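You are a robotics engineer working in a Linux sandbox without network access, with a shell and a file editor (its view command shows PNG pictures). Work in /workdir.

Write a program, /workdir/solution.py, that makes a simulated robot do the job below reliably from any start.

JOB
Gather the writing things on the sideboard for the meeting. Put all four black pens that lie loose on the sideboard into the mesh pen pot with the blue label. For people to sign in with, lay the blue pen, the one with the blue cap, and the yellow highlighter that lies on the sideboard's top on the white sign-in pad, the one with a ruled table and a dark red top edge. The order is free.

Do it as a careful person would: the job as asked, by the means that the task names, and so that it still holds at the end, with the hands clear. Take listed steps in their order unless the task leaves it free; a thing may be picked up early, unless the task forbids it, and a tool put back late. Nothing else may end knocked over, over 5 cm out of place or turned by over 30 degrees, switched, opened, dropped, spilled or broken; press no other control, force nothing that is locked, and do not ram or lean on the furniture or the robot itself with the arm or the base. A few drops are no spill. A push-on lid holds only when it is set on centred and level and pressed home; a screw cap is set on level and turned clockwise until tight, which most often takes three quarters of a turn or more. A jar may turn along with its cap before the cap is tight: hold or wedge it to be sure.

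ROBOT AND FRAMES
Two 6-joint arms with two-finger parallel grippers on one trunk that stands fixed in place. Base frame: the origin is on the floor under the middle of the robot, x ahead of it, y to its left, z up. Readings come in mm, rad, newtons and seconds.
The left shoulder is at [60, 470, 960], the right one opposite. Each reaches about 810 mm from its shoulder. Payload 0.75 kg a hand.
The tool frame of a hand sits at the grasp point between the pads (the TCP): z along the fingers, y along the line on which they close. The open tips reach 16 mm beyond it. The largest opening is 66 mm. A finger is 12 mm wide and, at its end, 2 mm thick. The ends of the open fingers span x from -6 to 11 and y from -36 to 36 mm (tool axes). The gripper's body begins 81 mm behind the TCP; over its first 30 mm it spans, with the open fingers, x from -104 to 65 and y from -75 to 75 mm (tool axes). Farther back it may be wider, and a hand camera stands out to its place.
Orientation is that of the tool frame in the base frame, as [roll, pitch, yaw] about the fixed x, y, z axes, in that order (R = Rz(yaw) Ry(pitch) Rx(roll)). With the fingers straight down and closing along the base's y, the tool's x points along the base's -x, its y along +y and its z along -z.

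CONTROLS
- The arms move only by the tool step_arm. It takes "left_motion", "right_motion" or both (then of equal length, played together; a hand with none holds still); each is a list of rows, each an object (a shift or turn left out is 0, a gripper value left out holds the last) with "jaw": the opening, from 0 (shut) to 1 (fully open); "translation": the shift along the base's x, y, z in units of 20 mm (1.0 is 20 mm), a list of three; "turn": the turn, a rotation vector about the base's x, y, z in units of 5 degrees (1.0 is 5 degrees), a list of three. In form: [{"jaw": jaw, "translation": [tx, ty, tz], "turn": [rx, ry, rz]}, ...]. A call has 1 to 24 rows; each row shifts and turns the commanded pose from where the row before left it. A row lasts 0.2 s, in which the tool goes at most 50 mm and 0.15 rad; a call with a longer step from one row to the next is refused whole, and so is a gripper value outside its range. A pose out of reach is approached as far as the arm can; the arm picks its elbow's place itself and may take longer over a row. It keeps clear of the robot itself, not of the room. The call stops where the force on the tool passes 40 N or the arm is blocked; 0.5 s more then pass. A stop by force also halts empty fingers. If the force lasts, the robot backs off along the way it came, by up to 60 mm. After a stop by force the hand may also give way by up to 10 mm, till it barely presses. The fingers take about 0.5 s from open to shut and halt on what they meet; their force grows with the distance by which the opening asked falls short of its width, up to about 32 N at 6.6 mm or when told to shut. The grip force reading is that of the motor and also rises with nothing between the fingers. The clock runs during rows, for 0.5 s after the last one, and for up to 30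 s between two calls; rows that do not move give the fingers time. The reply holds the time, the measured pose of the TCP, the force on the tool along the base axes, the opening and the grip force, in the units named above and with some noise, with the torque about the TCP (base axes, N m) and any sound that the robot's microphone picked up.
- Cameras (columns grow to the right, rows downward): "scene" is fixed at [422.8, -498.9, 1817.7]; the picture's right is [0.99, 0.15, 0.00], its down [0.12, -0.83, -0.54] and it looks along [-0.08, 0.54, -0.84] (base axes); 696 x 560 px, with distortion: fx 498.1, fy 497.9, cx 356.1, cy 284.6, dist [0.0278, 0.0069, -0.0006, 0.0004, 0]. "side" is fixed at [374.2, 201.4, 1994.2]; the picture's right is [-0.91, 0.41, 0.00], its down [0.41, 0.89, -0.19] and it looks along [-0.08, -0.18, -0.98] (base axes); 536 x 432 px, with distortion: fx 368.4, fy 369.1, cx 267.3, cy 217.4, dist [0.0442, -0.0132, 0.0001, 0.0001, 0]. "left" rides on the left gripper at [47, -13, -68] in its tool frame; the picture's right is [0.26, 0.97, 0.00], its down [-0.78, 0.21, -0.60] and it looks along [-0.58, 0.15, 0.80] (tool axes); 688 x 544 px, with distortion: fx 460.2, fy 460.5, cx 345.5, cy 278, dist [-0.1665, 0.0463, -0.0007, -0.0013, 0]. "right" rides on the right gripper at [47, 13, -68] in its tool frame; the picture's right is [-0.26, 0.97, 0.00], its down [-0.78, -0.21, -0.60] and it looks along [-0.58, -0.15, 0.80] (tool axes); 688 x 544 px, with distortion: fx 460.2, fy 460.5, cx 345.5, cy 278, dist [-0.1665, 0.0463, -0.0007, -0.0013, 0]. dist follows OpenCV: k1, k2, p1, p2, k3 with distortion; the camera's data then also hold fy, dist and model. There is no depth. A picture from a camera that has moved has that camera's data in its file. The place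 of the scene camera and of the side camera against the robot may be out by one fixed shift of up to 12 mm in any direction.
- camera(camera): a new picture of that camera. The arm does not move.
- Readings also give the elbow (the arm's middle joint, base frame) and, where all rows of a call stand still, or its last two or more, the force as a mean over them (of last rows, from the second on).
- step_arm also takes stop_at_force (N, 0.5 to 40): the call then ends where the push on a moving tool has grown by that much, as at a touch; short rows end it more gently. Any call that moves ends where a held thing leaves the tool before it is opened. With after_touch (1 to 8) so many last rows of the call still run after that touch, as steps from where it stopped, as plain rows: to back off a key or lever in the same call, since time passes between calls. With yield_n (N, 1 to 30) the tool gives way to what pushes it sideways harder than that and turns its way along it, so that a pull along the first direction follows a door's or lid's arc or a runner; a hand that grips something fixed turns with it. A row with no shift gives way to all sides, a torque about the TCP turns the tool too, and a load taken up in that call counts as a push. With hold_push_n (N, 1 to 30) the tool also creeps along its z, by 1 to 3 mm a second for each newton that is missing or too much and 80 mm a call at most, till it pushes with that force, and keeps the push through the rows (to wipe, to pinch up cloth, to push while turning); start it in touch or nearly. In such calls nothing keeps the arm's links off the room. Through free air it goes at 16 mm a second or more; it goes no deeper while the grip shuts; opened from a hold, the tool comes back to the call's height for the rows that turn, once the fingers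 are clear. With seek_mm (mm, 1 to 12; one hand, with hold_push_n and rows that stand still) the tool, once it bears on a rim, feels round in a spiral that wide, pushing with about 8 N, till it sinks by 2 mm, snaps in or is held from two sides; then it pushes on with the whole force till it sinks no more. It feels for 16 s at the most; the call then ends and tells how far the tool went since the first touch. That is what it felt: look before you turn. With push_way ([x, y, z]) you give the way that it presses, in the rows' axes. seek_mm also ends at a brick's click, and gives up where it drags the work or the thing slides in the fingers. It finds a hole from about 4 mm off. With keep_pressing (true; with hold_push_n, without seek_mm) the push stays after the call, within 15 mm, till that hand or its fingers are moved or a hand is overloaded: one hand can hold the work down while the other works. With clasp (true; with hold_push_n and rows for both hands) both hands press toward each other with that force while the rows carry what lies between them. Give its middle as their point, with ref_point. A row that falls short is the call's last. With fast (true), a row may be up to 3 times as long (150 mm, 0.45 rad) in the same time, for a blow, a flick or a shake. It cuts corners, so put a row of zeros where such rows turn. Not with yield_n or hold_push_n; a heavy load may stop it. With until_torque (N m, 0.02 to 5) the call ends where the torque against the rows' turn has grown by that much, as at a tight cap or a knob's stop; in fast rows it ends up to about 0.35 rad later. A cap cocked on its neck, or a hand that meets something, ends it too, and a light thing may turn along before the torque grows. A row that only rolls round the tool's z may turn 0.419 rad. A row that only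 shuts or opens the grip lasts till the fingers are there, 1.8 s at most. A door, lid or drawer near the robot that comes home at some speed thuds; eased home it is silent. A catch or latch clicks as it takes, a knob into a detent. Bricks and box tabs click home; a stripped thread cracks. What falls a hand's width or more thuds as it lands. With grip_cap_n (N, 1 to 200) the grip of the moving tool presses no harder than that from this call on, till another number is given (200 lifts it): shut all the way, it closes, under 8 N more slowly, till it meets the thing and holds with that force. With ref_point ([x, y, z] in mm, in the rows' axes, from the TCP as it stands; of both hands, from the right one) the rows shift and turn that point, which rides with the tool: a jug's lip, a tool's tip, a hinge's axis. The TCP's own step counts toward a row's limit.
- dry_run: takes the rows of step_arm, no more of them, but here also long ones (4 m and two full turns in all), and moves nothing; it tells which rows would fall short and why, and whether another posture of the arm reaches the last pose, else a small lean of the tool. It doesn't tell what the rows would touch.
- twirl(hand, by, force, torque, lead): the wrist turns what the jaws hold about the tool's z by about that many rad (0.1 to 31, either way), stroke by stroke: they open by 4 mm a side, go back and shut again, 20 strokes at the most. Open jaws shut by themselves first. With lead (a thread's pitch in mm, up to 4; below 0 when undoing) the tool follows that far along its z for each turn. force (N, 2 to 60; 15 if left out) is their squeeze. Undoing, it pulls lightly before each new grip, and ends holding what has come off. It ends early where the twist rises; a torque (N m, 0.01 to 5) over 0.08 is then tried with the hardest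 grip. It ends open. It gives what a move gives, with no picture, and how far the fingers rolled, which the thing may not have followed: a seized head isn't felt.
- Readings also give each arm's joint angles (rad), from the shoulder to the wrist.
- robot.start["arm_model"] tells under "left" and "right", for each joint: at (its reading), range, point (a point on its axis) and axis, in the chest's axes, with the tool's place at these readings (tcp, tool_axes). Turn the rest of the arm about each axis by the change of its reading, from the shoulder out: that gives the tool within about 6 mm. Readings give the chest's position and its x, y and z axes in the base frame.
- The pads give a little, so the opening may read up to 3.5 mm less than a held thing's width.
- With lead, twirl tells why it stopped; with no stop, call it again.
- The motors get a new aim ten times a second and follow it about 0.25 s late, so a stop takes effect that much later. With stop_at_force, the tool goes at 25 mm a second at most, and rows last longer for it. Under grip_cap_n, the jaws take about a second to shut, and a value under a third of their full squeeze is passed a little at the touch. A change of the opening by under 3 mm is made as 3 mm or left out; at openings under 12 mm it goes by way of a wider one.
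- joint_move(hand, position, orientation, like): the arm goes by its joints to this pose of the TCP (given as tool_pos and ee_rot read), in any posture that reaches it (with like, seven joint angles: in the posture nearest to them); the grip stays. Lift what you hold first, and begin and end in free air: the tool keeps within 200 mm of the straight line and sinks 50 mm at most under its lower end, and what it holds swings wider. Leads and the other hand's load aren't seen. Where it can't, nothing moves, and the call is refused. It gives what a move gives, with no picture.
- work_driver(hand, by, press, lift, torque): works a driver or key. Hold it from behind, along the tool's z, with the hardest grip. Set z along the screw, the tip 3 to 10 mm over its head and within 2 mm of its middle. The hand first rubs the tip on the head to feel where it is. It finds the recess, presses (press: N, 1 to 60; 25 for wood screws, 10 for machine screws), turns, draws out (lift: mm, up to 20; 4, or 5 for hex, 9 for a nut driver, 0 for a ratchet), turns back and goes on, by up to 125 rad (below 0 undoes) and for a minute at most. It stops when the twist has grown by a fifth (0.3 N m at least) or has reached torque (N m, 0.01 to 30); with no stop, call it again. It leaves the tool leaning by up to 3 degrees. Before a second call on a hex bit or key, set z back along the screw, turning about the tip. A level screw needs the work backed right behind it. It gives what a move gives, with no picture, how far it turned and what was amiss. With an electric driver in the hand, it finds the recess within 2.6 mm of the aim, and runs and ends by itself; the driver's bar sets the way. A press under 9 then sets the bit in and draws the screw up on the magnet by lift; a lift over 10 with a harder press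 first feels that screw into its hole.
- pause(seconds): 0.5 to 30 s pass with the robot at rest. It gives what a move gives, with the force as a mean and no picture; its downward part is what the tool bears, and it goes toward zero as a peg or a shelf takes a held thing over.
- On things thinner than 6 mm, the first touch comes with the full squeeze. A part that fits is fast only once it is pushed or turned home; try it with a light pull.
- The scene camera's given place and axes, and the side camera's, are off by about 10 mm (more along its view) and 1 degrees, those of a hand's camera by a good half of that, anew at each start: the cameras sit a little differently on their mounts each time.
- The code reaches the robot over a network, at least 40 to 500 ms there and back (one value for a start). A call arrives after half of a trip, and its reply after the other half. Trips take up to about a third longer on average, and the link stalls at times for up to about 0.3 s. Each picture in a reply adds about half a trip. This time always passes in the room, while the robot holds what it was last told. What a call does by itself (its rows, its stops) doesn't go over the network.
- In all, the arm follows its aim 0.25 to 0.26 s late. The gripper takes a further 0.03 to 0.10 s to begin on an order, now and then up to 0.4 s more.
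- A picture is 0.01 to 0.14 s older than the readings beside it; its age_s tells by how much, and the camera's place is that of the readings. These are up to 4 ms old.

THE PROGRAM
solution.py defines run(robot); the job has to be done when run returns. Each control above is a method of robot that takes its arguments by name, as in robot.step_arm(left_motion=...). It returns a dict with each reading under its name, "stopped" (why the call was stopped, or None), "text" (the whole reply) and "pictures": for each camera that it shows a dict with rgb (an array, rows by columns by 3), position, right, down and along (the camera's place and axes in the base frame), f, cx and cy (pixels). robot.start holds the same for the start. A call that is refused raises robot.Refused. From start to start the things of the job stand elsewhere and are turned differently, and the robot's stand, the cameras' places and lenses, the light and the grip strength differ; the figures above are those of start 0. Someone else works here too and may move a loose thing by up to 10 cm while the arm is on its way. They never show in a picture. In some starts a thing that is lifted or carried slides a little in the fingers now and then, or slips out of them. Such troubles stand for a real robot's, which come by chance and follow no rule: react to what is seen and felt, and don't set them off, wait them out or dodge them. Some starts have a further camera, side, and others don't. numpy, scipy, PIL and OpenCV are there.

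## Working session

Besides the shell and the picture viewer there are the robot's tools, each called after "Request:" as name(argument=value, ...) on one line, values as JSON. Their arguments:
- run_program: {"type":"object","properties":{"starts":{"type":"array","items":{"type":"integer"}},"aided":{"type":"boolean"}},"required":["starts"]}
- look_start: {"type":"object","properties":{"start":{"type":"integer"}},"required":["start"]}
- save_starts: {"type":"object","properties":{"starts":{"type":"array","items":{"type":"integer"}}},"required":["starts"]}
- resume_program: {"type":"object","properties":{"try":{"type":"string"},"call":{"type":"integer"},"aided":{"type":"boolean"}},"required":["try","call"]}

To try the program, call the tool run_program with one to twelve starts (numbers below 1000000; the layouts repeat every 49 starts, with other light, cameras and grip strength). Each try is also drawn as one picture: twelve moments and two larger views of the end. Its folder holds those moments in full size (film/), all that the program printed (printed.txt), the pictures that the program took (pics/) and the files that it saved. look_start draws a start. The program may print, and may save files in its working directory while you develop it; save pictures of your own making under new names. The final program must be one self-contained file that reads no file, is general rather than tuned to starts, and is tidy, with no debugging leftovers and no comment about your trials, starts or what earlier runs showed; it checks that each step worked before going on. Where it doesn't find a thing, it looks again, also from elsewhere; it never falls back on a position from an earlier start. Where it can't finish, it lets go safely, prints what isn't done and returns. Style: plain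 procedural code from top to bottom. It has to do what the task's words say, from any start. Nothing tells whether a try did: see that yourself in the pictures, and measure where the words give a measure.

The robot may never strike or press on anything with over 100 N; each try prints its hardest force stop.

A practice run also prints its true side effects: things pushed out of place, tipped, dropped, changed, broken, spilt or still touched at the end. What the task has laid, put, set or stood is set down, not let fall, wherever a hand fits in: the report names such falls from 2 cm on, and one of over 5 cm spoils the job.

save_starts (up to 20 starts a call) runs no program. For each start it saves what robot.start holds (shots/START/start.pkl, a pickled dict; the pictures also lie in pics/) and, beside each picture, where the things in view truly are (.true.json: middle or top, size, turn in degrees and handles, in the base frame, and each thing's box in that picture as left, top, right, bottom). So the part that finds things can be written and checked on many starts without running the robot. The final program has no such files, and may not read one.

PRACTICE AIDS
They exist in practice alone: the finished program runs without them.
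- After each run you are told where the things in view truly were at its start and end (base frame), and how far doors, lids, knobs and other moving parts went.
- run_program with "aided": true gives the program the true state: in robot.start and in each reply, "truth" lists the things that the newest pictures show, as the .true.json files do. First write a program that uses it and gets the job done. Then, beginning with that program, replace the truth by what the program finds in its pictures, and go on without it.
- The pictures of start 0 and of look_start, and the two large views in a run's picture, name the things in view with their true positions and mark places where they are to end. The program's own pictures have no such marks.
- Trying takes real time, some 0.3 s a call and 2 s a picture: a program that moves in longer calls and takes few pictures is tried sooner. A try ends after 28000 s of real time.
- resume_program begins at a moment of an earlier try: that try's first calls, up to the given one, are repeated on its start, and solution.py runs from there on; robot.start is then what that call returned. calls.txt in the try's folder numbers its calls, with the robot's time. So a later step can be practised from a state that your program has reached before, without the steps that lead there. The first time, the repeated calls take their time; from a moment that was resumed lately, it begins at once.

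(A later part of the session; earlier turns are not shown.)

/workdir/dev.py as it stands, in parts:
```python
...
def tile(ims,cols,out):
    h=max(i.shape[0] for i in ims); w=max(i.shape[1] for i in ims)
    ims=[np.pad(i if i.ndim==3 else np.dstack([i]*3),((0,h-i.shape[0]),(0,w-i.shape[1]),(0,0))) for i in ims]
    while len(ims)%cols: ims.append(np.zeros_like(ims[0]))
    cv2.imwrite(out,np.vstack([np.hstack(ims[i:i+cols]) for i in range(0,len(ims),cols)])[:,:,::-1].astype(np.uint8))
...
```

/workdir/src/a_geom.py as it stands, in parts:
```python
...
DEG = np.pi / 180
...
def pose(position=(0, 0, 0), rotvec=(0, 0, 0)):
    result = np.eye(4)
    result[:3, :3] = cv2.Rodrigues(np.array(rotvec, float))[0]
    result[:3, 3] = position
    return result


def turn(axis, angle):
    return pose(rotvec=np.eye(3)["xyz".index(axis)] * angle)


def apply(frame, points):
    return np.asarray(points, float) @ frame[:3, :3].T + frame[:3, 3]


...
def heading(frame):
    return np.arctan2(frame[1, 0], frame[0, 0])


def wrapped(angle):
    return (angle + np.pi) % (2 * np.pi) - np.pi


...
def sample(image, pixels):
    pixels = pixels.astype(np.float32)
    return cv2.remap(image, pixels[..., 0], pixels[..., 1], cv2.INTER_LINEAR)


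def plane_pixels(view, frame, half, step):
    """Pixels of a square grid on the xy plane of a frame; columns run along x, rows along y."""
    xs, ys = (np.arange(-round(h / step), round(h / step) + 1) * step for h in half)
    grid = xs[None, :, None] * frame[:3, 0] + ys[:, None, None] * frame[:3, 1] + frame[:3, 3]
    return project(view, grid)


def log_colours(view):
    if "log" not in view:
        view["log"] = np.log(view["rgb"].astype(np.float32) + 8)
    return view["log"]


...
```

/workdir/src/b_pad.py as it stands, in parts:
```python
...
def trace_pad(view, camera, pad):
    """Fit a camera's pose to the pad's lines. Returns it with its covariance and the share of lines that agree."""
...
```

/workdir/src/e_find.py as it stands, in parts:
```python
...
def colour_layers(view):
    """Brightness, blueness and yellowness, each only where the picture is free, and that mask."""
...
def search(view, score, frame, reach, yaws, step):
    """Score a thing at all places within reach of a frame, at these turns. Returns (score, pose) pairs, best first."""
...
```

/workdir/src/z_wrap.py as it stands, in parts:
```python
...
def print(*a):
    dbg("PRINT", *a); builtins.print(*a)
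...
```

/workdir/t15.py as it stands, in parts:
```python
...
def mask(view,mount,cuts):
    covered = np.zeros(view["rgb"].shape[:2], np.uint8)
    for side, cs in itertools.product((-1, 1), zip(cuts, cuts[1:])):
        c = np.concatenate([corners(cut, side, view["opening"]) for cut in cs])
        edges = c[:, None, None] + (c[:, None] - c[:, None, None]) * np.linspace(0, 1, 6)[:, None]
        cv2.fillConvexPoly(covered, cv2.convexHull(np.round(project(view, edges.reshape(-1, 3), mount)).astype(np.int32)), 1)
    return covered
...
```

```bash
cd /workdir; cat >> src/e_find.py <<'E'
def distinct(found):
    """Of finds that lie on one another, keep the best."""
    kept = []
    for value, place in found:
        if all(np.linalg.norm(apply(place, (20, 0, 0)) - apply(other, (20, 0, 0))) > 7 and
               np.linalg.norm(apply(place, (90, 0, 0)) - apply(other, (90, 0, 0))) > 7 for _, other in kept):
            kept.append((value, place))
    return kept


def refine(view, score, place):
    found = search(view, score, place, 3, np.arange(-3, 3.1, 0.5) * DEG, 0.5)
    return found[0] if found else (0.0, place)


E
cat > t22.py <<'E'
from dev import *
V=pickle.load(open('views.pkl','rb'))
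T={'A':(-47,-154,1),'B':(-61,-166,0),'C':(-41,-190,0),'D':(-30,-205,-2),'blue':(-113,118,180)}
for v in V[::3]:
    v['free']=v['free'].astype(np.float32); pad=v['pad']; t=time.time()
    f=distinct(search(v,pen_score,pad@pose((-50,-60,-3.3)),220,np.arange(0,360,3)*DEG,1.5)); t1=time.time()-t
    s=''
    for val,p in f[:8]:
        v2,p=refine(v,pen_score,p); l=np.linalg.inv(pad)@p; c=apply(l,(67,0,0))
        nm=[k for k,(x,y,a) in T.items() if abs(c[0]-x)<8 and abs(c[1]-y)<5]
        if nm: x,y,a=T[nm[0]]; s+=' %s %.2f/%.2f(%.1f %.1f %.1f)'%(nm[0],val,v2,c[0]-x,c[1]-y,wrapped(heading(l)-a*DEG)/DEG)
        elif v2>0.3: s+=' ??? %.2f/%.2f(%.0f %.0f %.0f)'%(val,v2,c[0],c[1],heading(l)/DEG)
    print(v['run'][4:],v['hand'],v['i'],'%.1fs'%t1,s); v.pop('layers'); v.pop('log')
E
python t22.py
```

```text
start4 right 3 5.0s  ??? 1.00/1.18(154 -85 -70) ??? 0.84/0.93(160 -92 -62) ??? 0.70/0.59(130 6 -98) ??? 0.60/0.67(88 -117 -24) ??? 0.56/0.58(167 -71 -36) ??? 0.55/0.61(167 -55 -39) ??? 0.55/0.53(141 137 46) ??? 0.47/0.61(101 -89 -96)
start4 right 9 4.9s  B 1.63/1.67(4.0 -3.2 -1.0) C 1.63/1.65(4.0 -1.0 0.0) A 1.60/1.71(3.0 -3.9 -3.0) blue 1.55/1.62(4.5 -0.2 1.0) D 1.35/1.49(2.5 -1.1 1.5) ??? 1.04/1.06(163 -97 -62) ??? 0.92/1.27(158 -88 -69) ??? 0.82/1.09(-146 -141 162)
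start4 right 15 4.1s  A 1.72/1.75(3.5 -0.4 -0.5) B 1.68/1.70(4.0 -1.0 0.0) C 1.67/1.69(4.0 -1.9 -2.0) D 1.10/1.22(2.5 2.7 3.5) ??? 0.75/1.57(-48 -176 17) ??? 0.69/0.86(-30 -174 -166) ??? 0.66/1.19(-19 -174 -166) ??? 0.50/0.60(135 2 -97)
start4 right 21 3.8s  D 1.60/1.59(-0.6 -0.4 -2.0) C 1.59/1.61(-0.5 0.3 -1.0) A 1.56/1.67(-0.2 2.5 2.0) ??? 1.44/1.43(-17 -202 171) ??? 0.95/0.98(-33 -178 -14) ??? 0.82/1.46(-7 -202 172) ??? 0.80/0.92(-8 -169 25) ??? 0.75/0.77(-16 -203 -166)
start4 right 27 4.2s  A 1.57/1.64(0.8 3.1 2.0) ??? 1.24/1.55(-32 -178 -14) D 1.22/1.58(-0.1 -0.4 -2.0) B 1.11/1.30(4.0 1.0 0.0) ??? 0.98/1.20(-22 -172 21) C 0.96/1.61(2.0 0.4 -0.5) ??? 0.77/1.16(-10 -168 26) ??? 0.74/1.10(-184 -3 -114)
start4 right 33 3.9s  C 1.65/1.68(7.0 0.0 0.0) A 1.65/1.71(7.0 0.5 -1.0) B 1.63/1.63(6.5 0.0 0.0) ??? 1.28/1.48(-43 -176 16) ??? 1.24/1.31(-64 -154 15) D 0.98/1.12(6.0 2.8 3.5) ??? 0.76/0.66(169 -15 61) ??? 0.73/0.78(74 -150 15)
start4 left 63 3.8s  ??? 0.97/1.15(-163 -87 -99) ??? 0.86/1.15(158 -75 -68) ??? 0.83/1.17(-12 111 -7) ??? 0.78/1.14(157 -91 -69) ??? 0.76/0.89(214 -196 -61) ??? 0.73/0.64(159 -60 -66) ??? 0.71/1.12(163 -101 -62) ??? 0.67/0.75(160 -45 -66)
start4 left 69 4.1s  ??? 1.11/1.26(157 -90 -69) ??? 0.87/1.11(159 -77 -67) ??? 0.82/0.94(-164 -83 -99) ??? 0.74/1.13(-12 111 -7) ??? 0.71/0.81(167 -64 -42) ??? 0.68/0.75(159 -300 -17) ??? 0.66/0.94(-167 -91 -102) ??? 0.64/0.61(160 -59 -64)
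start4 left 75 4.6s  blue 1.60/1.68(3.5 -0.5 0.0) ??? 0.91/0.90(159 -77 -66) ??? 0.71/0.86(170 -62 -39) ??? 0.67/1.10(-198 -109 -72) ??? 0.62/0.94(-208 -106 -64) ??? 0.59/0.95(159 -95 -67) ??? 0.57/0.80(144 -100 -107) ??? 0.56/0.71(129 -90 -102)
start4 left 81 4.4s  ??? 1.28/1.49(156 -91 -69) ??? 0.95/1.18(-9 112 -6) ??? 0.73/0.77(156 -75 -69) ??? 0.70/0.77(143 -102 -108) ??? 0.63/0.92(166 -63 -41) ??? 0.60/0.82(166 -95 -54) ??? 0.54/0.63(155 -298 -15) ??? 0.49/0.50(50 -139 -129)
start4 left 87 4.3s  blue 1.60/1.68(3.5 -1.6 0.5) ??? 1.11/1.46(157 -91 -68) ??? 1.01/1.35(-173 -257 -93) ??? 0.93/0.94(157 -78 -68) ??? 0.93/0.97(-165 -79 -101) ??? 0.88/1.22(-172 -252 -92) ??? 0.74/1.06(161 -100 -61) ??? 0.67/0.78(-166 -143 83)
start12 right 4 4.1s  ??? 0.81/1.06(-143 -137 158) ??? 0.67/1.07(251 -143 8) ??? 0.65/0.73(167 -57 -38) ??? 0.63/0.75(154 -89 -72) ??? 0.57/0.69(165 63 42) ??? 0.56/0.68(-164 -46 -120) ??? 0.56/0.88(161 -96 -61) ??? 0.50/0.52(89 -136 -62)
start12 right 10 3.6s  A 1.62/1.71(0.0 1.1 -0.5) B 1.58/1.62(2.5 0.3 -1.0) ??? 0.83/1.00(-235 -13 136) ??? 0.67/1.16(-203 -29 -95) ??? 0.61/0.68(-12 -167 27) ??? 0.54/0.62(99 -89 -97) ??? 0.54/0.47(0 -133 -122) ??? 0.50/0.59(89 -118 -24)
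start12 right 16 4.8s  A 1.58/1.60(-1.5 4.4 1.5) ??? 1.57/1.65(-43 -185 3) B 1.51/1.55(-1.7 4.8 3.5) D 1.51/1.56(-0.7 -1.5 -5.0) ??? 1.27/1.46(-132 -185 162) ??? 1.26/1.45(55 -141 -150) ??? 1.18/1.44(40 -165 -145) ??? 1.06/1.36(29 -182 -142)
start12 right 22 3.9s  A 1.59/1.64(2.0 1.8 0.5) ??? 0.92/1.28(-40 -180 -18) ??? 0.68/1.22(-29 -178 -14) ??? 0.61/0.94(-18 -178 -14) ??? 0.54/0.55(3 -199 -12) ??? 0.51/0.56(-3 -133 -126) ??? 0.49/0.54(82 -129 -54) ??? 0.45/0.51(47 -128 -127)
start12 right 28 3.6s  ??? 0.89/1.01(-156 -172 -178) ??? 0.80/1.05(-168 -60 -102) blue 0.76/0.90(1.8 -3.5 3.5) ??? 0.75/0.99(-168 10 -102) ??? 0.74/1.02(-168 -64 -102) ??? 0.73/0.87(-168 28 -102) ??? 0.69/0.72(-150 138 81) ??? 0.69/1.02(-168 -33 -102)
start12 left 58 3.7s  C 1.57/1.60(-2.5 -2.0 0.0) B 1.57/1.63(-1.5 -0.8 1.0) D 1.56/1.58(1.3 -2.9 -1.5) A 1.49/1.62(-0.5 -0.9 -0.5) blue 0.94/1.31(2.2 -2.8 2.5) ??? 0.71/0.84(35 -282 175) ??? 0.65/0.66(174 -334 -15) ??? 0.64/0.72(102 -94 -84)
start12 left 64 3.9s  ??? 1.34/1.51(-48 -160 -1) blue 1.22/1.49(2.1 -5.0 2.5) ??? 1.03/1.08(-65 -175 -3) ??? 0.99/1.00(-29 -213 -3) ??? 0.95/1.25(153 -83 -72) ??? 0.93/0.93(193 -195 -72) ??? 0.88/1.04(156 -91 -68) ??? 0.77/0.86(-45 -198 -2)
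start12 left 70 3.5s  ??? 1.01/1.22(-169 -159 -82) blue 1.01/1.04(7.8 -4.1 2.5) ??? 0.82/1.05(157 -76 -68) ??? 0.82/1.21(157 -91 -68) ??? 0.78/1.01(-37 -159 165) ??? 0.64/0.86(-168 -5 106) ??? 0.63/0.75(10 -212 -18) ??? 0.59/0.63(-167 -20 106)
start12 left 76 3.3s  blue 1.60/1.63(4.0 0.6 -0.5) A 1.54/1.60(1.5 -2.1 -1.5) ??? 0.97/1.04(-140 -184 171) ??? 0.87/1.16(156 -89 -69) ??? 0.80/0.86(209 -203 -72) ??? 0.71/0.94(163 -100 -60) ??? 0.69/1.02(-58 -154 18) ??? 0.63/0.77(-161 -55 -97)
start12 left 82 3.2s  blue 1.45/1.60(5.0 -1.8 1.5) ??? 0.81/0.87(-171 24 -103) ??? 0.67/0.62(-152 85 81) ??? 0.67/0.66(164 -16 61) ??? 0.65/0.83(-170 7 -103) ??? 0.63/0.60(163 3 -63) ??? 0.63/0.88(221 -189 -60) ??? 0.60/0.75(160 -73 -68)
start12 left 88 3.2s  blue 1.55/1.58(-1.0 -2.6 0.5) ??? 1.55/1.57(-50 -166 -3) ??? 0.96/1.12(-64 -179 -2) ??? 0.94/1.01(-33 -218 -3) ??? 0.87/0.90(-172 111 -180) ??? 0.80/0.97(-42 -166 162) ??? 0.74/0.83(-43 -203 -2) ??? 0.73/1.05(153 -304 -89)
start0 right 9 3.0s  ??? 1.22/1.37(-165 -34 -99) ??? 0.70/0.85(156 -87 -69) ??? 0.70/0.85(163 -96 -59) ??? 0.68/0.95(-137 -175 161) ??? 0.54/0.72(-162 -98 -100) ??? 0.48/0.47(-51 -121 -27) ??? 0.47/0.51(104 -89 -107) ??? 0.46/0.50(84 -130 -50)
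start0 right 18 3.1s  A 1.50/1.68(2.0 -2.7 -2.0) ??? 0.87/1.00(161 -98 -62) ??? 0.79/0.81(158 -71 -67) ??? 0.72/0.77(158 -57 -65) ??? 0.57/0.79(234 -189 -53) ??? 0.55/0.59(230 -143 -3) ??? 0.54/0.55(103 -88 -108) ??? 0.53/0.52(81 -130 -39)
start0 right 27 3.1s  B 1.61/1.67(3.5 -0.6 -0.5) C 1.54/1.67(4.5 -1.4 -2.0) D 0.97/1.10(-2.5 3.1 2.5) ??? 0.94/1.43(-45 -176 17) ??? 0.85/1.14(-44 -174 -23) ??? 0.64/1.19(-54 -174 -23) ??? 0.60/0.46(-149 -192 -140) ??? 0.59/1.40(-144 -206 -161)
start0 right 36 3.1s  B 1.65/1.68(-0.5 2.6 0.5) C 1.64/1.70(-2.0 0.7 -2.0) D 1.58/1.70(-2.0 1.2 -2.0) A 1.56/1.65(-1.8 4.4 2.0) ??? 0.90/0.94(-73 -152 15) B 0.68/0.93(2.7 1.6 -15.0) ??? 0.65/0.94(-7 -167 25) ??? 0.64/0.75(-199 -8 19)
start0 right 45 3.0s  ??? 0.69/0.78(228 -135 3) ??? 0.55/0.54(86 -129 -48) ??? 0.52/0.76(-127 -207 -176) ??? 0.46/0.56(90 -118 -23) ??? 0.42/0.48(3 -129 -44) ??? 0.41/0.47(88 -134 -61) ??? 0.39/0.43(32 -119 -156) ??? 0.38/0.47(-14 -121 -28)
start0 left 53 2.9s  ??? 0.33/0.41(-21 156 -160) ??? 0.32/0.30(-71 89 111) ??? 0.31/0.33(-31 155 -158) ??? 0.31/0.34(-85 90 142) ??? 0.30/0.39(-15 156 -162) ??? 0.29/0.35(-65 84 123) ??? 0.28/0.36(-49 92 125)
start0 left 61 2.9s  blue 1.40/1.49(2.5 3.1 -0.5) ??? 0.61/0.74(-153 132 166) ??? 0.49/0.62(-83 120 24) ??? 0.45/0.51(-70 136 18) ??? 0.43/0.47(-162 210 127) ??? 0.39/0.40(-122 95 132) ??? 0.38/0.46(-135 93 124)
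start0 left 70 3.0s  blue 1.38/1.53(6.3 0.2 0.0) ??? 0.43/0.59(-94 117 157) ??? 0.43/0.55(-75 117 158) ??? 0.38/0.40(76 99 20) ??? 0.36/0.31(-105 89 111) ??? 0.36/0.37(-48 99 162) ??? 0.36/0.34(95 99 19) ??? 0.35/0.37(88 99 162)
start7 right 3 2.7s  C 1.66/1.67(0.5 0.4 -0.5) B 1.61/1.67(-0.0 -0.1 -0.5) A 1.56/1.66(-0.2 3.0 2.0) D 1.55/1.65(0.9 -1.1 -2.5) ??? 0.86/0.95(156 -91 -65) ??? 0.74/0.78(-1 -179 159) ??? 0.69/1.04(-40 -354 -56) ??? 0.66/0.80(-37 -333 -39)
start7 right 11 2.6s  C 1.72/1.72(2.5 -0.3 -1.5) B 1.63/1.67(2.5 0.4 -0.5) A 1.62/1.68(1.0 1.6 -0.5) ??? 1.14/1.47(-46 -176 15) ??? 0.88/1.31(-70 -153 14) ??? 0.80/1.26(-171 74 104) ??? 0.70/0.85(-24 -173 -166) ??? 0.65/0.57(-155 -27 -85)
start7 right 20 2.8s  A 1.57/1.66(4.0 -3.2 -2.0) ??? 0.99/1.31(-52 -169 -14) ??? 0.76/0.86(-28 -190 -21) ??? 0.76/0.80(165 2 61) ??? 0.74/0.86(164 -97 -63) C 0.68/1.08(6.4 2.7 -17.0) ??? 0.62/0.61(163 45 63) ??? 0.56/0.73(171 -141 -79)
start7 right 29 2.6s  B 1.56/1.57(3.0 -1.1 -0.5) C 1.37/1.57(3.3 -0.2 0.0) ??? 0.93/1.40(-66 -178 -13) ??? 0.85/1.33(-46 -174 -23) ??? 0.73/1.17(-56 -174 -22) ??? 0.45/0.43(22 -346 -47) ??? 0.38/0.34(-96 -128 -137)
start7 right 37 3.1s  ??? 0.48/0.53(86 -77 -99) ??? 0.47/0.50(-138 -76 159) ??? 0.45/0.53(161 -9 40) ??? 0.42/0.49(-189 -104 164) ??? 0.41/0.48(-21 -116 -29) ??? 0.40/0.41(42 -95 -163) ??? 0.40/0.35(-134 -26 179) ??? 0.38/0.60(-227 28 167)
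start7 right 46 3.1s  ??? 0.94/0.97(4 -325 -32) ??? 0.92/1.15(-192 -101 -99) ??? 0.79/0.93(-166 -308 -88) ??? 0.77/1.09(23 -307 162) ??? 0.64/0.69(-179 -150 -127) ??? 0.61/0.84(-201 -273 -145) ??? 0.59/1.02(16 -308 158) ??? 0.59/0.98(9 -299 160)
start7 left 55 3.1s  blue 1.29/1.59(2.5 2.8 -2.0) ??? 0.87/1.03(-174 137 106) ??? 0.63/0.85(-176 122 108) ??? 0.62/0.74(-112 127 0) ??? 0.59/0.84(-175 143 108) ??? 0.56/0.56(-82 119 24) ??? 0.47/0.46(137 134 49) ??? 0.44/0.49(131 84 99)
start7 left 64 3.0s  ??? 0.43/0.45(129 90 103) ??? 0.39/0.38(123 86 25) ??? 0.39/0.36(135 5 -95) ??? 0.38/0.48(177 166 76) ??? 0.38/0.44(89 100 19) ??? 0.37/0.41(71 100 19) ??? 0.36/0.34(124 100 21) ??? 0.36/0.35(2 -101 -20)
start7 left 73 3.0s  ??? 1.39/1.54(227 -146 -7) ??? 0.77/0.85(165 -12 63) ??? 0.70/0.64(163 4 63) ??? 0.62/0.68(163 -58 -64) ??? 0.59/0.77(163 -70 -66) ??? 0.59/0.65(165 0 -62) ??? 0.58/0.66(163 -41 -65) ??? 0.58/0.77(163 -31 -65)
start17 right 6 3.0s  B 1.64/1.66(1.5 -0.6 -0.5) A 1.61/1.67(1.0 -0.6 -1.5) C 1.58/1.64(0.5 -0.1 -0.5) D 1.13/1.37(0.4 3.8 4.5) ??? 1.03/1.29(-69 -154 15) ??? 0.88/1.04(155 -86 -69) ??? 0.86/0.90(157 -95 -64) ??? 0.84/1.31(-48 -177 16)
start17 right 14 2.9s  A 1.46/1.58(2.0 -1.3 0.0) D 1.26/1.44(0.0 -1.2 0.5) C 1.23/1.53(3.0 -3.4 -2.5) ??? 0.97/1.04(-34 -176 -167) ??? 0.87/1.04(219 -186 -53) ??? 0.74/0.85(-26 -176 -167) ??? 0.53/0.60(83 -121 -24) ??? 0.52/0.48(49 -131 -132)
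start17 right 23 2.8s  ??? 1.12/1.48(227 -131 8) ??? 0.88/0.77(-144 -174 -158) ??? 0.68/1.15(-67 -178 -11) ??? 0.58/0.66(-140 -192 180) ??? 0.48/0.37(-19 -120 -24) ??? 0.48/0.70(-140 -166 -168) ??? 0.42/0.45(-159 -134 -114) ??? 0.41/0.55(111 125 29)
start17 right 32 2.8s  C 1.58/1.60(4.5 -2.4 -2.5) D 1.04/1.14(3.5 1.6 2.5) ??? 0.89/1.46(-65 -178 -13) ??? 0.77/0.98(-101 -302 134) ??? 0.56/1.12(-56 -178 -13) ??? 0.46/0.59(86 -182 6) C 0.44/1.21(-0.6 2.6 3.5) ??? 0.44/0.49(-28 -325 -74)
start17 right 41 2.9s  C 1.57/1.68(0.5 -0.1 -0.5) D 1.56/1.66(-1.1 -1.4 -2.5) ??? 0.84/1.03(-47 -363 -63) ??? 0.84/1.11(-71 -154 15) ??? 0.81/0.95(-47 -341 -40) D 0.54/0.84(3.6 3.2 -12.0) ??? 0.42/0.46(100 -187 19) ??? 0.39/0.30(-66 -119 -25)
start17 left 50 2.8s 
start17 left 59 2.7s  blue 1.44/1.63(2.5 0.2 -1.0) ??? 0.80/1.03(162 -99 -61) ??? 0.73/1.09(157 -90 -69) ??? 0.69/0.72(160 -76 -65) ??? 0.60/0.50(-20 115 160) ??? 0.55/0.68(105 -95 -84) ??? 0.55/0.69(168 -62 -40) ??? 0.52/0.55(104 -92 -108)
start17 left 68 2.7s  blue 1.50/1.55(4.5 1.7 -1.0) ??? 0.56/0.63(163 47 64) ??? 0.50/0.74(164 5 -64) ??? 0.49/0.68(-76 118 158) ??? 0.46/0.54(172 106 78) ??? 0.44/0.60(-91 119 156) ??? 0.43/0.47(160 56 69) ??? 0.43/0.39(21 100 21)
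start17 left 77 2.6s  ??? 0.40/0.37(-106 88 113) ??? 0.38/0.31(-81 81 124) ??? 0.36/0.49(-153 203 115) ??? 0.34/0.32(-62 81 124) ??? 0.27/0.34(-64 90 126) ??? 0.27/0.34(-121 87 106)
```

```bash
cd /workdir; cat > t23.py <<'E'
from dev import *
V=pickle.load(open('views.pkl','rb'))
T={'A':(-47,-154,0.6),'B':(-61,-166,0),'C':(-41,-190,0),'D':(-30,-205,-2),'blue':(-113,118,180)}
P={k:[] for k in T}
for v in V:
    v['free']=v['free'].astype(np.float32); pad=v['pad']
    cam,cov,sh=trace_pad(v,v['pose'],pad)
    if sh>0.85 and np.sqrt(np.diag(cov))[:3].max()<1.5: v['pose']=cam
    for k,(x,y,a) in T.items():
        fr=pad@pose((x,y,-3.3),(0,0,a*DEG))@pose((8,0,0))
        loc=apply(np.linalg.inv(fr),v['pose'][:3,3]); side=np.degrees(np.arctan2(abs(loc[1]),loc[2])); d=np.linalg.norm(loc)
        f=sample(colour_layers(v),plane_pixels(v,fr,(90,12),0.5))
        if f[14:-14,30:-30,3].mean()>0.98 and side<35 and d<400:
            ref=f[20:29,110:180,:3].mean((0,1)); P[k].append(f[...,:3]-ref)
    v.pop('layers'); v.pop('log')
ims=[]
segs={'before':(-12,-3),'end':(0,4),'stub':(8,28),'b1':(33,50),'b2':(50,66),'b3':(66,82),'grip':(88,112),'cap':(119,143)}
for k in T:
    a=np.array(P[k]); m=np.median(a,0); print(k,len(a))
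    for n,(x0,x1) in segs.items():
        s=a[:,:,int((x0+15)*2):int((x1+15)*2)]
        c=s[:,21:28].mean((1,2)); print('   ',n,'mean',c.mean(0),'sd',c.std(0),'rough',s[:,21:28,:,0].std((1,2)).mean().round(2),' prof',np.median(s[...,0].mean(2),0)[4:45:2].round(1) if n in('stub','b2','grip') else '')
    ims.append(cv2.resize(np.clip(np.hstack([128+m[...,0]*110,128+m[...,1]*300]),0,255),None,fx=2,fy=2,interpolation=cv2.INTER_NEAREST))
tile(ims,1,'v/a.png')
E
python t23.py
```

```text
A 20
    before mean [-1.04 -0.1   0.08] sd [1.69 0.03 0.02] rough 0.47  prof 
    end mean [ 0.22 -0.04  0.03] sd [0.04 0.01 0.01] rough 0.11  prof 
    stub mean [ 0.44 -0.06  0.06] sd [0.05 0.01 0.01] rough 0.07  prof [ 0.1  0.   0.   0.  -0.5 -0.5  0.   0.1  0.3  0.5  0.5  0.4  0.4  0.2  0.1 -0.1 -0.3 -0.2 -0.1 -0.1 -0.1]
    b1 mean [ 0.02  0.   -0.  ] sd [0.02 0.   0.  ] rough 0.05  prof 
    b2 mean [ 0.01  0.   -0.  ] sd [0. 0. 0.] rough 0.04  prof [-0.1 -0.2 -0.  -0.1 -0.7 -0.8 -0.1  0.1  0.   0.   0.  -0.  -0.1 -0.1  0.  -0.  -0.4 -0.4 -0.3 -0.2 -0.1]
    b3 mean [-0. -0.  0.] sd [0.01 0.   0.  ] rough 0.03  prof 
    grip mean [-1.12  0.01 -0.02] sd [0.2  0.01 0.01] rough 0.13  prof [-1.  -0.9 -1.  -0.9 -0.9 -1.3 -1.6 -1.5 -1.4 -1.2 -1.1 -1.1 -1.1 -1.2 -1.3 -1.3 -1.  -0.7 -0.6 -0.5 -0.4]
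    cap mean [-0.94  0.   -0.  ] sd [0.13 0.01 0.01] rough 0.12  prof 
B 18
    before mean [-0.39 -0.1   0.08] sd [1.21 0.04 0.03] rough 0.29  prof 
    end mean [ 0.24 -0.04  0.03] sd [0.18 0.01 0.01] rough 0.16  prof 
    stub mean [ 0.45 -0.07  0.07] sd [0.05 0.01 0.01] rough 0.07  prof [ 0.   0.  -0.  -0.  -0.1 -0.   0.2  0.3  0.5  0.5  0.5  0.4  0.3  0.2  0.1 -0.1 -0.4 -0.1  0.1  0.2  0.2]
    b1 mean [ 0.01  0.   -0.  ] sd [0.02 0.   0.  ] rough 0.06  prof 
    b2 mean [ 0.01  0.   -0.  ] sd [0. 0. 0.] rough 0.04  prof [-0.2 -0.2 -0.2 -0.2 -0.3 -0.2  0.1  0.1  0.1  0.   0.  -0.  -0.1 -0.2  0.  -0.1 -0.8 -0.5  0.1  0.1  0. ]
    b3 mean [ 0.  0. -0.] sd [0.01 0.   0.  ] rough 0.04  prof 
    grip mean [-1.11  0.03 -0.03] sd [0.16 0.01 0.01] rough 0.11  prof [-0.3 -0.3 -0.4 -0.4 -0.4 -0.7 -1.1 -1.1 -1.1 -1.1 -1.1 -1.2 -1.2 -1.3 -1.4 -1.5 -1.5 -1.3 -1.  -0.9 -0.8]
    cap mean [-0.42 -0.01  0.  ] sd [0.22 0.01 0.01] rough 0.43  prof 
C 23
    before mean [-0.15 -0.11  0.08] sd [0.85 0.02 0.02] rough 0.14  prof 
    end mean [ 0.29 -0.05  0.03] sd [0.05 0.01 0.01] rough 0.05  prof 
    stub mean [ 0.46 -0.07  0.06] sd [0.04 0.   0.01] rough 0.07  prof [ 0.2  0.2  0.1 -0.1 -0.4 -0.3  0.1  0.2  0.4  0.5  0.5  0.4  0.3  0.1  0.1  0.  -0.4 -0.3 -0.3 -0.2 -0.2]
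    b1 mean [ 0.02  0.   -0.  ] sd [0.01 0.   0.  ] rough 0.05  prof 
    b2 mean [ 0.  0. -0.] sd [0.01 0.   0.  ] rough 0.04  prof [-0.1 -0.  -0.5 -0.8 -0.6 -0.4  0.   0.1  0.1  0.   0.  -0.  -0.1 -0.2 -0.1 -0.  -0.4 -0.6 -0.4 -0.3 -0.2]
    b3 mean [-0.01  0.   -0.  ] sd [0.01 0.   0.  ] rough 0.04  prof 
    grip mean [-1.13  0.03 -0.04] sd [0.21 0.01 0.01] rough 0.14  prof [-0.8 -1.1 -1.1 -0.9 -0.8 -0.9 -1.1 -1.1 -1.1 -1.1 -1.1 -1.1 -1.2 -1.3 -1.4 -1.4 -1.2 -0.9 -0.8 -0.6 -0.4]
    cap mean [-0.44 -0.01  0.01] sd [0.29 0.01 0.01] rough 0.39  prof 
D 16
    before mean [-0.49 -0.12  0.09] sd [1.45 0.03 0.03] rough 0.19  prof 
    end mean [ 0.26 -0.05  0.04] sd [0.06 0.01 0.01] rough 0.06  prof 
    stub mean [ 0.45 -0.07  0.06] sd [0.06 0.01 0.01] rough 0.07  prof [-0.1 -0.1 -0.1 -0.1 -0.1 -0.1 -0.1  0.1  0.2  0.4  0.5  0.5  0.4  0.2  0.1  0.1 -0.2 -0.6 -0.5 -0.3  0.1]
    b1 mean [ 0.02  0.   -0.  ] sd [0.01 0.   0.  ] rough 0.04  prof 
    b2 mean [ 0.  0. -0.] sd [0. 0. 0.] rough 0.03  prof [-0.2 -0.2 -0.2 -0.2 -0.2 -0.4 -0.2  0.1  0.1  0.   0.  -0.  -0.1 -0.2 -0.1 -0.  -0.4 -0.8 -0.7 -0.7 -0.6]
    b3 mean [-0.01  0.   -0.  ] sd [0.01 0.   0.  ] rough 0.03  prof 
    grip mean [-0.27  0.06 -0.05] sd [0.13 0.01 0.01] rough 0.04  prof [-0.2 -0.2 -0.3 -0.3 -0.4 -0.4 -0.4 -0.4 -0.4 -0.3 -0.3 -0.3 -0.3 -0.4 -0.6 -0.7 -0.9 -1.1 -1.1 -0.9 -0.9]
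    cap mean [-0.48 -0.    0.  ] sd [0.32 0.01 0.01] rough 0.32  prof 
blue 6
    before mean [-0.7  -0.34  0.33] sd [1.09 0.03 0.04] rough 0.37  prof 
    end mean [ 0.19 -0.26  0.25] sd [0.05 0.02 0.03] rough 0.05  prof 
    stub mean [ 0.36 -0.3   0.29] sd [0.04 0.02 0.03] rough 0.09  prof [-0.2 -0.2 -0.3 -0.4 -0.5 -0.1  0.   0.1  0.3  0.3  0.4  0.4  0.2  0.1  0.1 -0.4 -0.4 -0.4 -0.5 -0.6 -0.6]
    b1 mean [ 0.01  0.01 -0.01] sd [0.01 0.01 0.01] rough 0.04  prof 
    b2 mean [ 0.01  0.01 -0.01] sd [0.01 0.   0.  ] rough 0.04  prof [-0.1 -0.2 -0.3 -0.3 -0.4 -0.1  0.  -0.1 -0.1 -0.   0.   0.  -0.   0.1  0.  -0.4 -0.4 -0.3 -0.4 -0.5 -0.5]
    b3 mean [-0.08 -0.01  0.01] sd [0.09 0.02 0.02] rough 0.23  prof 
    grip mean [-0.96 -0.18  0.17] sd [0.04 0.08 0.08] rough 0.11  prof [-0.2 -0.3 -0.4 -0.6 -1.  -1.4 -1.3 -1.2 -1.1 -1.  -0.9 -0.9 -1.  -1.1 -1.2 -0.6 -0.5 -0.4 -0.4 -0.4 -0.5]
    cap mean [-0.31  0.75 -0.75] sd [0.14 0.06 0.06] rough 0.12  prof 
```

View /workdir/v/a.png

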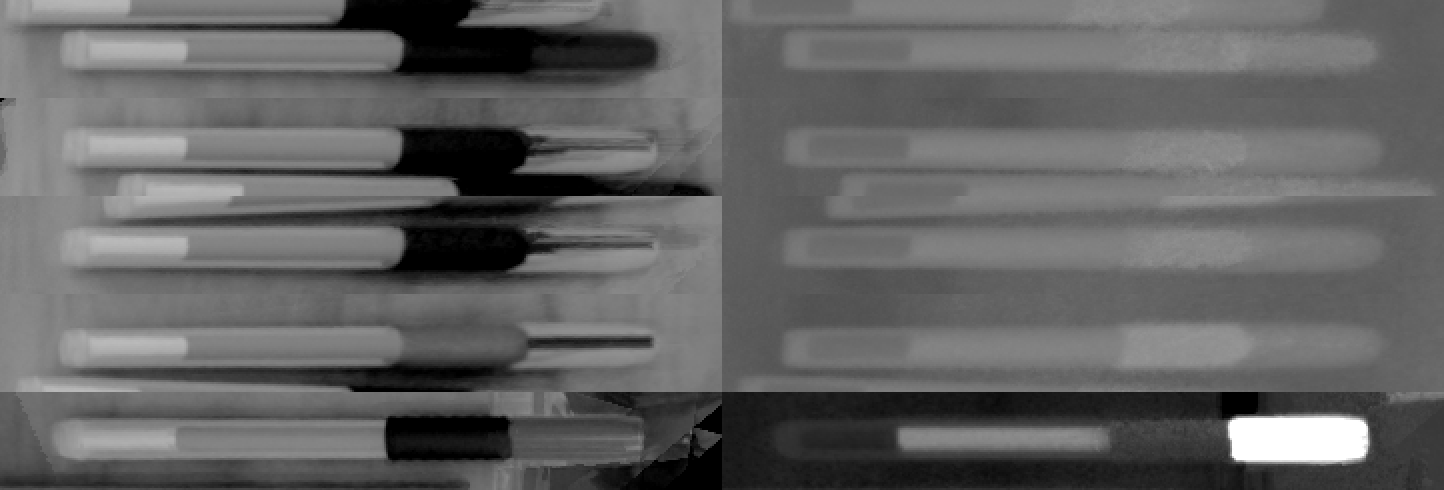

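```bash
cd /workdir; cat > src/e_find.py <<'E'
# ---------------------------------------------------------------- finding things

def colour_layers(view):
    """Brightness, its square and blueness, each only where the picture is free, and that mask."""
    if "layers" not in view:
        red, green, blue = cv2.split(cv2.GaussianBlur(log_colours(view), (0, 0), 0.6))
        light = (red + green + blue) / 3
        view["layers"] = np.dstack([light, light ** 2, blue - red, np.ones_like(red)]) * view["free"][..., None]
    return view["layers"]


def strip_reader(flat, step):
    """Gives a function that reads, for every cell, the brightness, roughness and blueness of a strip near it."""
    means = {}

    def strip(first, last, aside=0.0, width=3.0):
        size = (2 * int((last - first) / step / 2) + 1, 2 * int(width / step / 2) + 1)
        if size not in means:
            light, square, blue, free = cv2.split(cv2.blur(flat, size, borderType=cv2.BORDER_CONSTANT))
            free = np.where(free > 0.7, free, np.nan)
            means[size] = np.array([light / free, np.sqrt(abs(square / free - (light / free) ** 2)), blue / free])
        return np.roll(means[size], (-round(aside / step), -round((first + last) / 2 / step)), (1, 2))
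    return strip


def pen_score(strip):
    """How well a gel pen fits with its tail at a cell: a white stub in an even grey barrel, then a darker grip."""
    stub, barrel, grip = strip(8, 27), strip(35, 77), strip(90, 109)
    wall = np.maximum(strip(8, 27, -4.5, 1)[0], strip(8, 27, 4.5, 1)[0])
    flank = np.fmax(*(abs(strip(90, 109, side * 9) - grip)[[0, 2]].T @ (1, 3) for side in (-1, 1))).T
    cues = [(stub[0] - barrel[0]) / 0.3, (stub[0] - wall) / 0.2, (barrel[0] - grip[0]) / 0.2, flank / 0.3,
            (0.85 - stub[0] + barrel[0]) / 0.25, (barrel[2] - stub[2] + 0.02) / 0.05]
    return np.clip(np.min(cues, axis=0), -1, 1) + 0.4 - 4 * barrel[1] - 1.5 * stub[1] - grip[1]


def pen_outline(strip):
    """How sharply a gel pen's edges show with its tail at a cell."""
    score = strip(24, 29)[0] - strip(32, 37)[0] + 1
    for side in (-1, 1):
        score += strip(8, 27, side * 1.5, 2)[0] - strip(8, 27, side * 4, 2)[0]
        for first in (3, 40, 77):
            inner, outer = (strip(first, first + 36, side * aside, 2)[2] for aside in (3.5, 6))
            score += 2 * np.nan_to_num(inner - outer)
        score += 0.5 * np.nan_to_num(np.minimum(strip(88, 112, side * 6.5, 2)[0] - strip(88, 112, side * 4, 2)[0], 0.6))
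    return score


def search(view, score, frame, reach, yaws, step):
    """Score a thing at all places within reach of a frame, at these turns. Returns (score, pose) pairs, best first."""
    flat = sample(colour_layers(view), plane_pixels(view, frame, [reach + 130] * 2, step))
    middle, cells, rim, found = flat.shape[0] // 2, int(reach / step), int(14 / step), []
    corner = middle - cells - rim
    for yaw in yaws:
        warp = cv2.getRotationMatrix2D((middle, middle), yaw / DEG, 1) - [[0, 0, corner]] * 2
        turned = cv2.warpAffine(flat, warp, (len(flat) - corner, 2 * (cells + rim) + 1))
        scores = np.nan_to_num(score(strip_reader(turned, step)), nan=-9)[rim:-rim, rim:rim + 2 * cells + 1]
        for row, column in np.argwhere((scores > 0.2) & (scores == cv2.dilate(scores, np.ones((5, 5))))):
            found.append((scores[row, column], yaw, (column - cells) * step, (row - cells) * step))
    return [(value, frame @ turn("z", yaw) @ pose((x, y, 0))) for value, yaw, x, y in sorted(found, reverse=True)[:200]]


def distinct(found):
    """Of finds that lie on one another, keep the best."""
    kept = []
    for value, place in found:
        ends = apply(place, [(20, 0, 0), (100, 0, 0)])
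        if all((np.linalg.norm(ends - apply(other, [(20, 0, 0), (100, 0, 0)]), axis=1) > 7.5).all() for _, other in kept):
            kept.append((value, place))
    return kept


def refine(view, place):
    found = search(view, pen_outline, place, 3, np.arange(-3, 3.1, 0.5) * DEG, 0.5)
    return found[0][1] if found else place


E
cat > t22.py <<'E'
from dev import *
V=pickle.load(open('views.pkl','rb'))
T={'A':(-47,-154,0.6),'B':(-61,-166,0),'C':(-41,-190,0),'D':(-30,-205,-2),'blue':(-113,118,180)}
for v in V[::3]:
    v['free']=v['free'].astype(np.float32); pad=v['pad']; t=time.time()
    cam,cov,sh=trace_pad(v,v['pose'],pad)
    if sh>0.85 and np.sqrt(np.diag(cov))[:3].max()<1.5: v['pose']=cam
    f=distinct(search(v,pen_score,pad@pose((-50,-60,-3.3)),220,np.arange(0,360,3)*DEG,1.5)); t1=time.time()-t
    s=''
    for val,p in f[:6]:
        p=refine(v,p); l=np.linalg.inv(pad)@p; c=apply(l,(20,0,0))
        nm=[k for k,(x,y,a) in T.items() if np.all(abs(c-apply(pose((x,y,0),(0,0,a*DEG)),(-47,0,0)))[:2]<(10,5))]
        if nm: x,y,a=T[nm[0]]; e=c-apply(pose((x,y,0),(0,0,a*DEG)),(-47,0,0)); s+=' %s %.2f(%.0f %.1f %.1f)'%(nm[0],val,e[0],e[1],wrapped(heading(l)-a*DEG)/DEG)
        elif val>0.4: s+=' ??? %.2f(%.0f %.0f %.0f)'%(val,c[0],c[1],heading(l)/DEG)
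    if s: print(v['run'][4:],v['hand'],v['i'],s)
    v.pop('layers'); v.pop('log')
print(t1)
E
python t22.py
```

```text
start4 right 3  ??? 0.43(158 36 -92) ??? 0.42(138 32 -90) ??? 0.41(7 -102 4) ??? 0.41(108 105 180) ??? 0.40(120 43 -88) ??? 0.40(138 53 -90)
start4 right 9  blue 1.14(2 0.5 0.0) A 1.05(-0 -0.3 1.4) C 1.00(1 -0.3 3.0) B 0.99(2 -1.3 0.5) D 0.76(2 -0.9 4.0) ??? 0.47(157 25 -87)
start4 right 15  C 1.02(3 -0.5 3.0) A 1.00(2 -0.4 2.4) B 0.92(3 -1.2 1.0) D 0.77(3 -0.5 2.5) ??? 0.47(157 9 -84) ??? 0.45(158 -52 78)
start4 right 21  C 1.12(0 1.0 0.0) D 1.09(1 1.7 -1.0) A 1.02(0 1.2 -0.1) B 0.96(6 0.8 -0.5) ??? 0.50(157 87 81) ??? 0.48(157 48 -89)
start4 right 27  C 1.14(4 0.3 1.0) D 1.08(3 2.3 -1.0) B 1.04(6 1.0 0.0) A 1.03(3 0.8 0.4) ??? 0.59(158 21 78) ??? 0.51(158 -18 75)
start4 right 33  A 1.00(6 0.6 2.4) B 1.00(6 -0.2 1.0) C 0.97(5 0.5 3.0) D 0.65(6 0.6 2.5) D 0.62(9 0.4 2.0) ??? 0.47(54 161 5)
start4 left 63  ??? 0.57(158 6 -84) ??? 0.56(-190 -60 -78) ??? 0.51(158 13 -84) ??? 0.51(-157 -112 -85) ??? 0.48(158 -2 -81) ??? 0.44(83 -286 -24)
start4 left 69  ??? 0.61(-192 -56 -78) ??? 0.49(158 4 -84) ??? 0.48(158 -9 -84) ??? 0.43(63 -135 -86) ??? 0.43(77 -286 -24) ??? 0.42(12 -107 -2)
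start4 left 75  blue 0.97(2 0.0 0.0) ??? 0.69(-225 -67 -76) ??? 0.54(-223 -179 -84) ??? 0.48(159 -63 75) ??? 0.44(160 -49 72) ??? 0.43(60 -159 -78)
start4 left 81  ??? 0.56(158 -48 75) ??? 0.53(157 13 -81) ??? 0.50(157 -2 -87) ??? 0.47(75 -286 -22) ??? 0.47(64 -130 -87) ??? 0.44(158 -58 75)
start4 left 87  blue 0.96(2 -1.1 -2.5) ??? 0.59(-187 -40 -81) ??? 0.55(-156 -179 -84) ??? 0.52(-184 -143 -84) ??? 0.51(-156 -164 -86) ??? 0.49(157 -6 -81)
start12 right 4  ??? 0.45(158 76 -92) ??? 0.44(-151 -120 -77) ??? 0.42(158 36 -92) ??? 0.40(138 66 -90)
start12 right 10  A 1.11(2 0.7 -0.1) B 1.10(3 0.5 0.0) ??? 0.49(-233 -41 92) ??? 0.46(63 -169 -78) ??? 0.45(65 -136 -87) ??? 0.45(-229 -54 93)
start12 right 16  C 1.11(1 3.0 0.0) B 1.07(-1 -0.2 0.0) A 1.07(0 2.8 0.4) D 1.02(-0 2.1 -2.5) ??? 0.74(-217 -65 -74) D 0.58(-2 1.7 17.0)
start12 right 22  A 1.01(3 0.8 0.4) ??? 0.52(158 23 78) ??? 0.45(-74 142 12) ??? 0.45(157 57 84) ??? 0.45(-25 147 9) ??? 0.45(11 150 6)
start12 right 28  blue 1.12(2 -0.3 -0.5) ??? 0.50(-158 67 95) ??? 0.47(-132 -179 -88) ??? 0.43(-240 -97 93) ??? 0.43(45 -106 -3) ??? 0.42(40 102 -0)
start12 left 58  A 0.90(0 -1.0 2.4) B 0.86(0 -3.5 1.5) C 0.85(1 -2.5 3.0) D 0.85(2 -2.8 -1.0) blue 0.53(2 0.5 0.0) ??? 0.48(72 -289 -17)
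start12 left 64  blue 0.87(-0 -1.5 0.0) A 0.84(-1 -3.0 2.4) B 0.56(-1 -4.9 -1.0) D 0.49(-0 -3.6 -4.0) ??? 0.48(-20 -284 -24) C 0.46(-1 -2.6 -0.0)
start12 left 70  blue 0.93(3 -1.4 -3.0) ??? 0.53(157 -6 -81) ??? 0.51(6 -286 -21) ??? 0.50(-2 -285 -21) ??? 0.50(157 7 -81) ??? 0.49(63 -286 -21)
start12 left 76  blue 0.99(0 0.5 0.0) A 0.95(1 -1.1 2.4) ??? 0.53(156 -6 -81) ??? 0.48(156 31 -87) ??? 0.47(37 -154 -75) ??? 0.45(-130 -181 -89)
start12 left 82  blue 1.18(2 0.5 0.0) ??? 0.45(72 -289 -15) ??? 0.45(93 -289 -16) ??? 0.43(-226 -106 53) ??? 0.42(57 -161 -81) ??? 0.41(85 -174 -86)
start12 left 88  A 0.88(-1 -3.6 2.4) ??? 0.71(-110 -171 -1) C 0.53(-1 -3.1 -0.0) ??? 0.49(-122 -173 -171) ??? 0.48(-250 -196 93) ??? 0.46(65 -155 -84)
start0 right 9  ??? 0.40(156 32 84)
start0 right 18  A 1.12(1 -0.5 2.4) ??? 0.45(122 -13 87) ??? 0.40(-59 78 -90)
start0 right 27  B 1.13(2 0.2 0.5) C 1.03(3 0.2 0.5) D 0.75(0 1.6 -1.0) ??? 0.43(-161 -214 66) ??? 0.40(-163 -229 81)
start0 right 36  B 1.12(-0 0.2 0.5) C 1.04(0 0.2 0.5) A 1.01(1 0.4 0.4) D 1.00(1 0.9 -0.0)
start0 left 53  ??? 0.40(-72 203 -31)
start0 left 61  blue 1.11(0 -1.1 -1.0) ??? 0.43(-125 200 69) ??? 0.42(-66 217 -45)
start0 left 70  blue 1.09(3 -1.1 -1.0) ??? 0.50(-11 154 -178) ??? 0.45(-19 154 177) ??? 0.40(19 157 -177) ??? 0.40(2 155 -178)
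start7 right 3  B 1.15(-0 0.1 0.5) D 1.11(1 1.1 0.5) C 1.10(1 1.0 0.0) A 1.08(2 0.7 -0.1) ??? 0.50(-128 -184 -88) ??? 0.40(-108 -200 -113)
start7 right 11  A 1.06(2 -0.2 1.4) C 1.05(2 -0.7 2.5) B 0.99(1 -0.7 1.0) ??? 0.45(32 156 6) ??? 0.45(120 42 90) ??? 0.45(155 19 -87)
start7 right 20  A 1.01(2 -0.1 2.4) B 0.68(8 -2.0 0.0) ??? 0.42(161 -88 78) ??? 0.42(161 -74 78) ??? 0.40(160 33 84) ??? 0.40(161 23 -87)
start7 right 29  B 1.16(2 -0.5 0.0) C 1.10(2 -0.3 0.5)
start7 right 37  ??? 0.48(138 10 -91) ??? 0.43(139 7 -93) ??? 0.41(120 -45 -102)
start7 right 46  ??? 0.49(-169 -258 -88) ??? 0.47(-129 -184 -89) ??? 0.43(-125 -159 -87) ??? 0.41(-142 -153 -91) ??? 0.41(-132 -123 -87) ??? 0.41(-155 -148 -81)
start7 left 55  blue 0.98(-3 -0.3 -0.5) ??? 0.44(156 4 81) ??? 0.42(-160 74 109) ??? 0.41(156 8 84) ??? 0.40(156 41 84)
start7 left 73  B 0.98(5 -2.9 -1.0) ??? 0.46(160 13 -87) ??? 0.44(160 -50 84) ??? 0.44(161 -61 84) ??? 0.42(-100 -7 90) A 0.41(-2 -3.5 -18.1)
start17 right 6  C 1.04(2 -0.5 1.5) A 1.01(2 -0.2 0.4) B 0.97(1 -0.7 1.0) D 0.59(1 0.4 2.0) ??? 0.43(-128 -183 -87) ??? 0.42(-105 -181 -3)
start17 right 14  A 1.05(1 -0.5 2.4) C 1.00(3 -0.5 3.0) D 0.78(1 -0.9 2.0) ??? 0.47(-167 -215 102) A 0.37(-6 -2.0 -18.6)
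start17 right 23  B 0.38(2 -1.0 -0.0)
start17 right 32  C 1.00(4 -0.3 0.5) D 0.70(3 -0.1 2.0) D 0.42(2 0.2 2.0)
start17 right 41  D 1.02(1 1.3 -0.0) C 0.99(1 1.0 0.0)
start17 left 59  blue 0.78(-3 -1.1 -1.0) ??? 0.45(88 -125 -94) ??? 0.41(156 -3 -81) ??? 0.41(156 5 81)
start17 left 68  blue 1.11(2 -0.6 -1.0) ??? 0.47(160 28 81) ??? 0.47(161 58 81) ??? 0.45(161 47 78) ??? 0.43(160 -31 81) ??? 0.42(19 156 -178)
start17 left 77  ??? 0.41(-120 203 69)
1.6608054637908936
```

```bash
cd /workdir; python - <<'E'
s=open('/workdir/src/e_find.py').read()
a=s.index('        for first in (3, 40, 77):'); b=s.index('    return score\n')
s=s[:a]+'''        for first in (3, 30, 57, 84):
            inner, outer = (strip(first, first + 27, side * aside, 2)[2] for aside in (3.5, 6))
            score += 2 * np.nan_to_num(np.minimum(inner - outer, 0.2))
'''+s[b:]
open('/workdir/src/e_find.py','w').write(s)
E
sed -i 's/elif val>0.4/elif val>0.6/' t22.py; python t22.py
```

```text
start4 right 9  blue 1.14(2 0.5 0.0) A 1.05(1 -0.4 2.4) C 1.00(2 -0.2 2.0) B 0.99(1 -1.3 0.5) D 0.76(2 -0.9 0.0)
start4 right 15  C 1.02(2 -0.2 1.0) A 1.00(2 -0.6 1.9) B 0.92(3 -0.8 0.5) D 0.77(3 -0.2 0.5)
start4 right 21  C 1.12(0 1.0 0.0) D 1.09(1 1.4 -0.5) A 1.02(1 1.4 0.4) B 0.96(6 0.5 0.0)
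start4 right 27  C 1.14(3 0.3 1.0) D 1.08(4 1.9 -0.5) B 1.04(5 1.0 0.0) A 1.03(3 0.5 0.9)
start4 right 33  A 1.00(5 0.7 1.4) B 1.00(5 0.2 0.5) C 0.97(6 0.5 0.0) D 0.65(6 0.5 1.0) D 0.62(9 0.2 1.5)
start4 left 69  ??? 0.61(-195 -52 -84)
start4 left 75  blue 0.97(2 0.0 0.0) ??? 0.69(-225 -67 -74)
start4 left 87  blue 0.96(2 -0.6 -1.0)
start12 right 10  A 1.11(1 0.4 0.4) B 1.10(3 0.5 0.0)
start12 right 16  C 1.11(0 2.7 0.5) B 1.07(-1 0.3 0.0) A 1.07(0 2.8 0.4) D 1.02(-1 1.8 -2.0) ??? 0.74(-217 -65 -72) D 0.58(-3 2.6 17.0)
start12 right 22  A 1.01(3 0.8 0.4)
start12 right 28  blue 1.12(2 -0.6 -1.0)
start12 left 58  A 0.90(0 -1.5 2.4) B 0.86(1 -3.7 1.0) C 0.85(1 -3.1 3.0) D 0.85(1 -3.3 -1.0) blue 0.53(2 0.5 0.0)
start12 left 64  blue 0.87(1 -2.0 0.0) A 0.84(-1 -3.5 2.4) B 0.56(-0 -4.9 1.5) D 0.49(-0 -4.1 -4.0) C 0.46(-1 -3.6 -0.0)
start12 left 70  blue 0.93(3 -1.5 -3.0)
start12 left 76  blue 0.99(0 0.5 0.0) A 0.95(1 -1.1 2.4)
start12 left 82  blue 1.18(3 0.0 0.0)
start12 left 88  A 0.88(-1 -3.6 2.4) ??? 0.71(-110 -172 1) C 0.53(-1 -3.6 -0.0)
start0 right 18  A 1.12(2 -0.3 1.4)
start0 right 27  B 1.13(2 -0.2 1.0) C 1.03(3 0.0 0.0) D 0.75(0 1.6 -1.0)
start0 right 36  B 1.12(2 0.0 0.0) C 1.04(1 0.2 0.5) A 1.01(1 0.4 0.4) D 1.00(1 0.9 -0.0)
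start0 left 61  blue 1.11(0 -0.6 -1.0)
start0 left 70  blue 1.09(3 -1.1 -1.0)
start7 right 3  B 1.15(2 0.5 0.0) D 1.11(1 1.4 -0.0) C 1.10(1 1.0 0.0) A 1.08(1 0.4 0.4)
start7 right 11  A 1.06(2 -0.4 0.9) C 1.05(2 -0.5 1.5) B 0.99(1 -0.8 0.5)
start7 right 20  A 1.01(2 -0.1 2.4) B 0.68(7 -1.7 -0.5)
start7 right 29  B 1.16(2 -0.5 0.0) C 1.10(2 -0.3 0.5)
start7 left 55  blue 0.98(-3 -0.3 -0.5)
start7 left 73  B 0.98(3 -2.6 -2.0) A 0.41(-5 -1.2 -13.1)
start17 right 6  C 1.04(2 -0.2 1.0) A 1.01(2 -0.2 0.4) B 0.97(1 -0.3 0.5) D 0.59(1 0.6 0.0)
start17 right 14  A 1.05(1 -0.3 1.4) C 1.00(3 -1.0 3.0) D 0.78(3 -0.9 -0.5) A 0.37(-6 -0.1 -12.6)
start17 right 23  B 0.38(2 -0.5 -0.0)
start17 right 32  C 1.00(4 0.0 0.0) D 0.70(4 0.3 0.0) D 0.42(2 -0.3 2.0)
start17 right 41  D 1.02(1 1.4 -0.0) C 0.99(1 1.0 0.0)
start17 left 59  blue 0.78(-3 -0.3 -0.5)
start17 left 68  blue 1.11(2 -0.6 -1.0)
2.966041088104248
```

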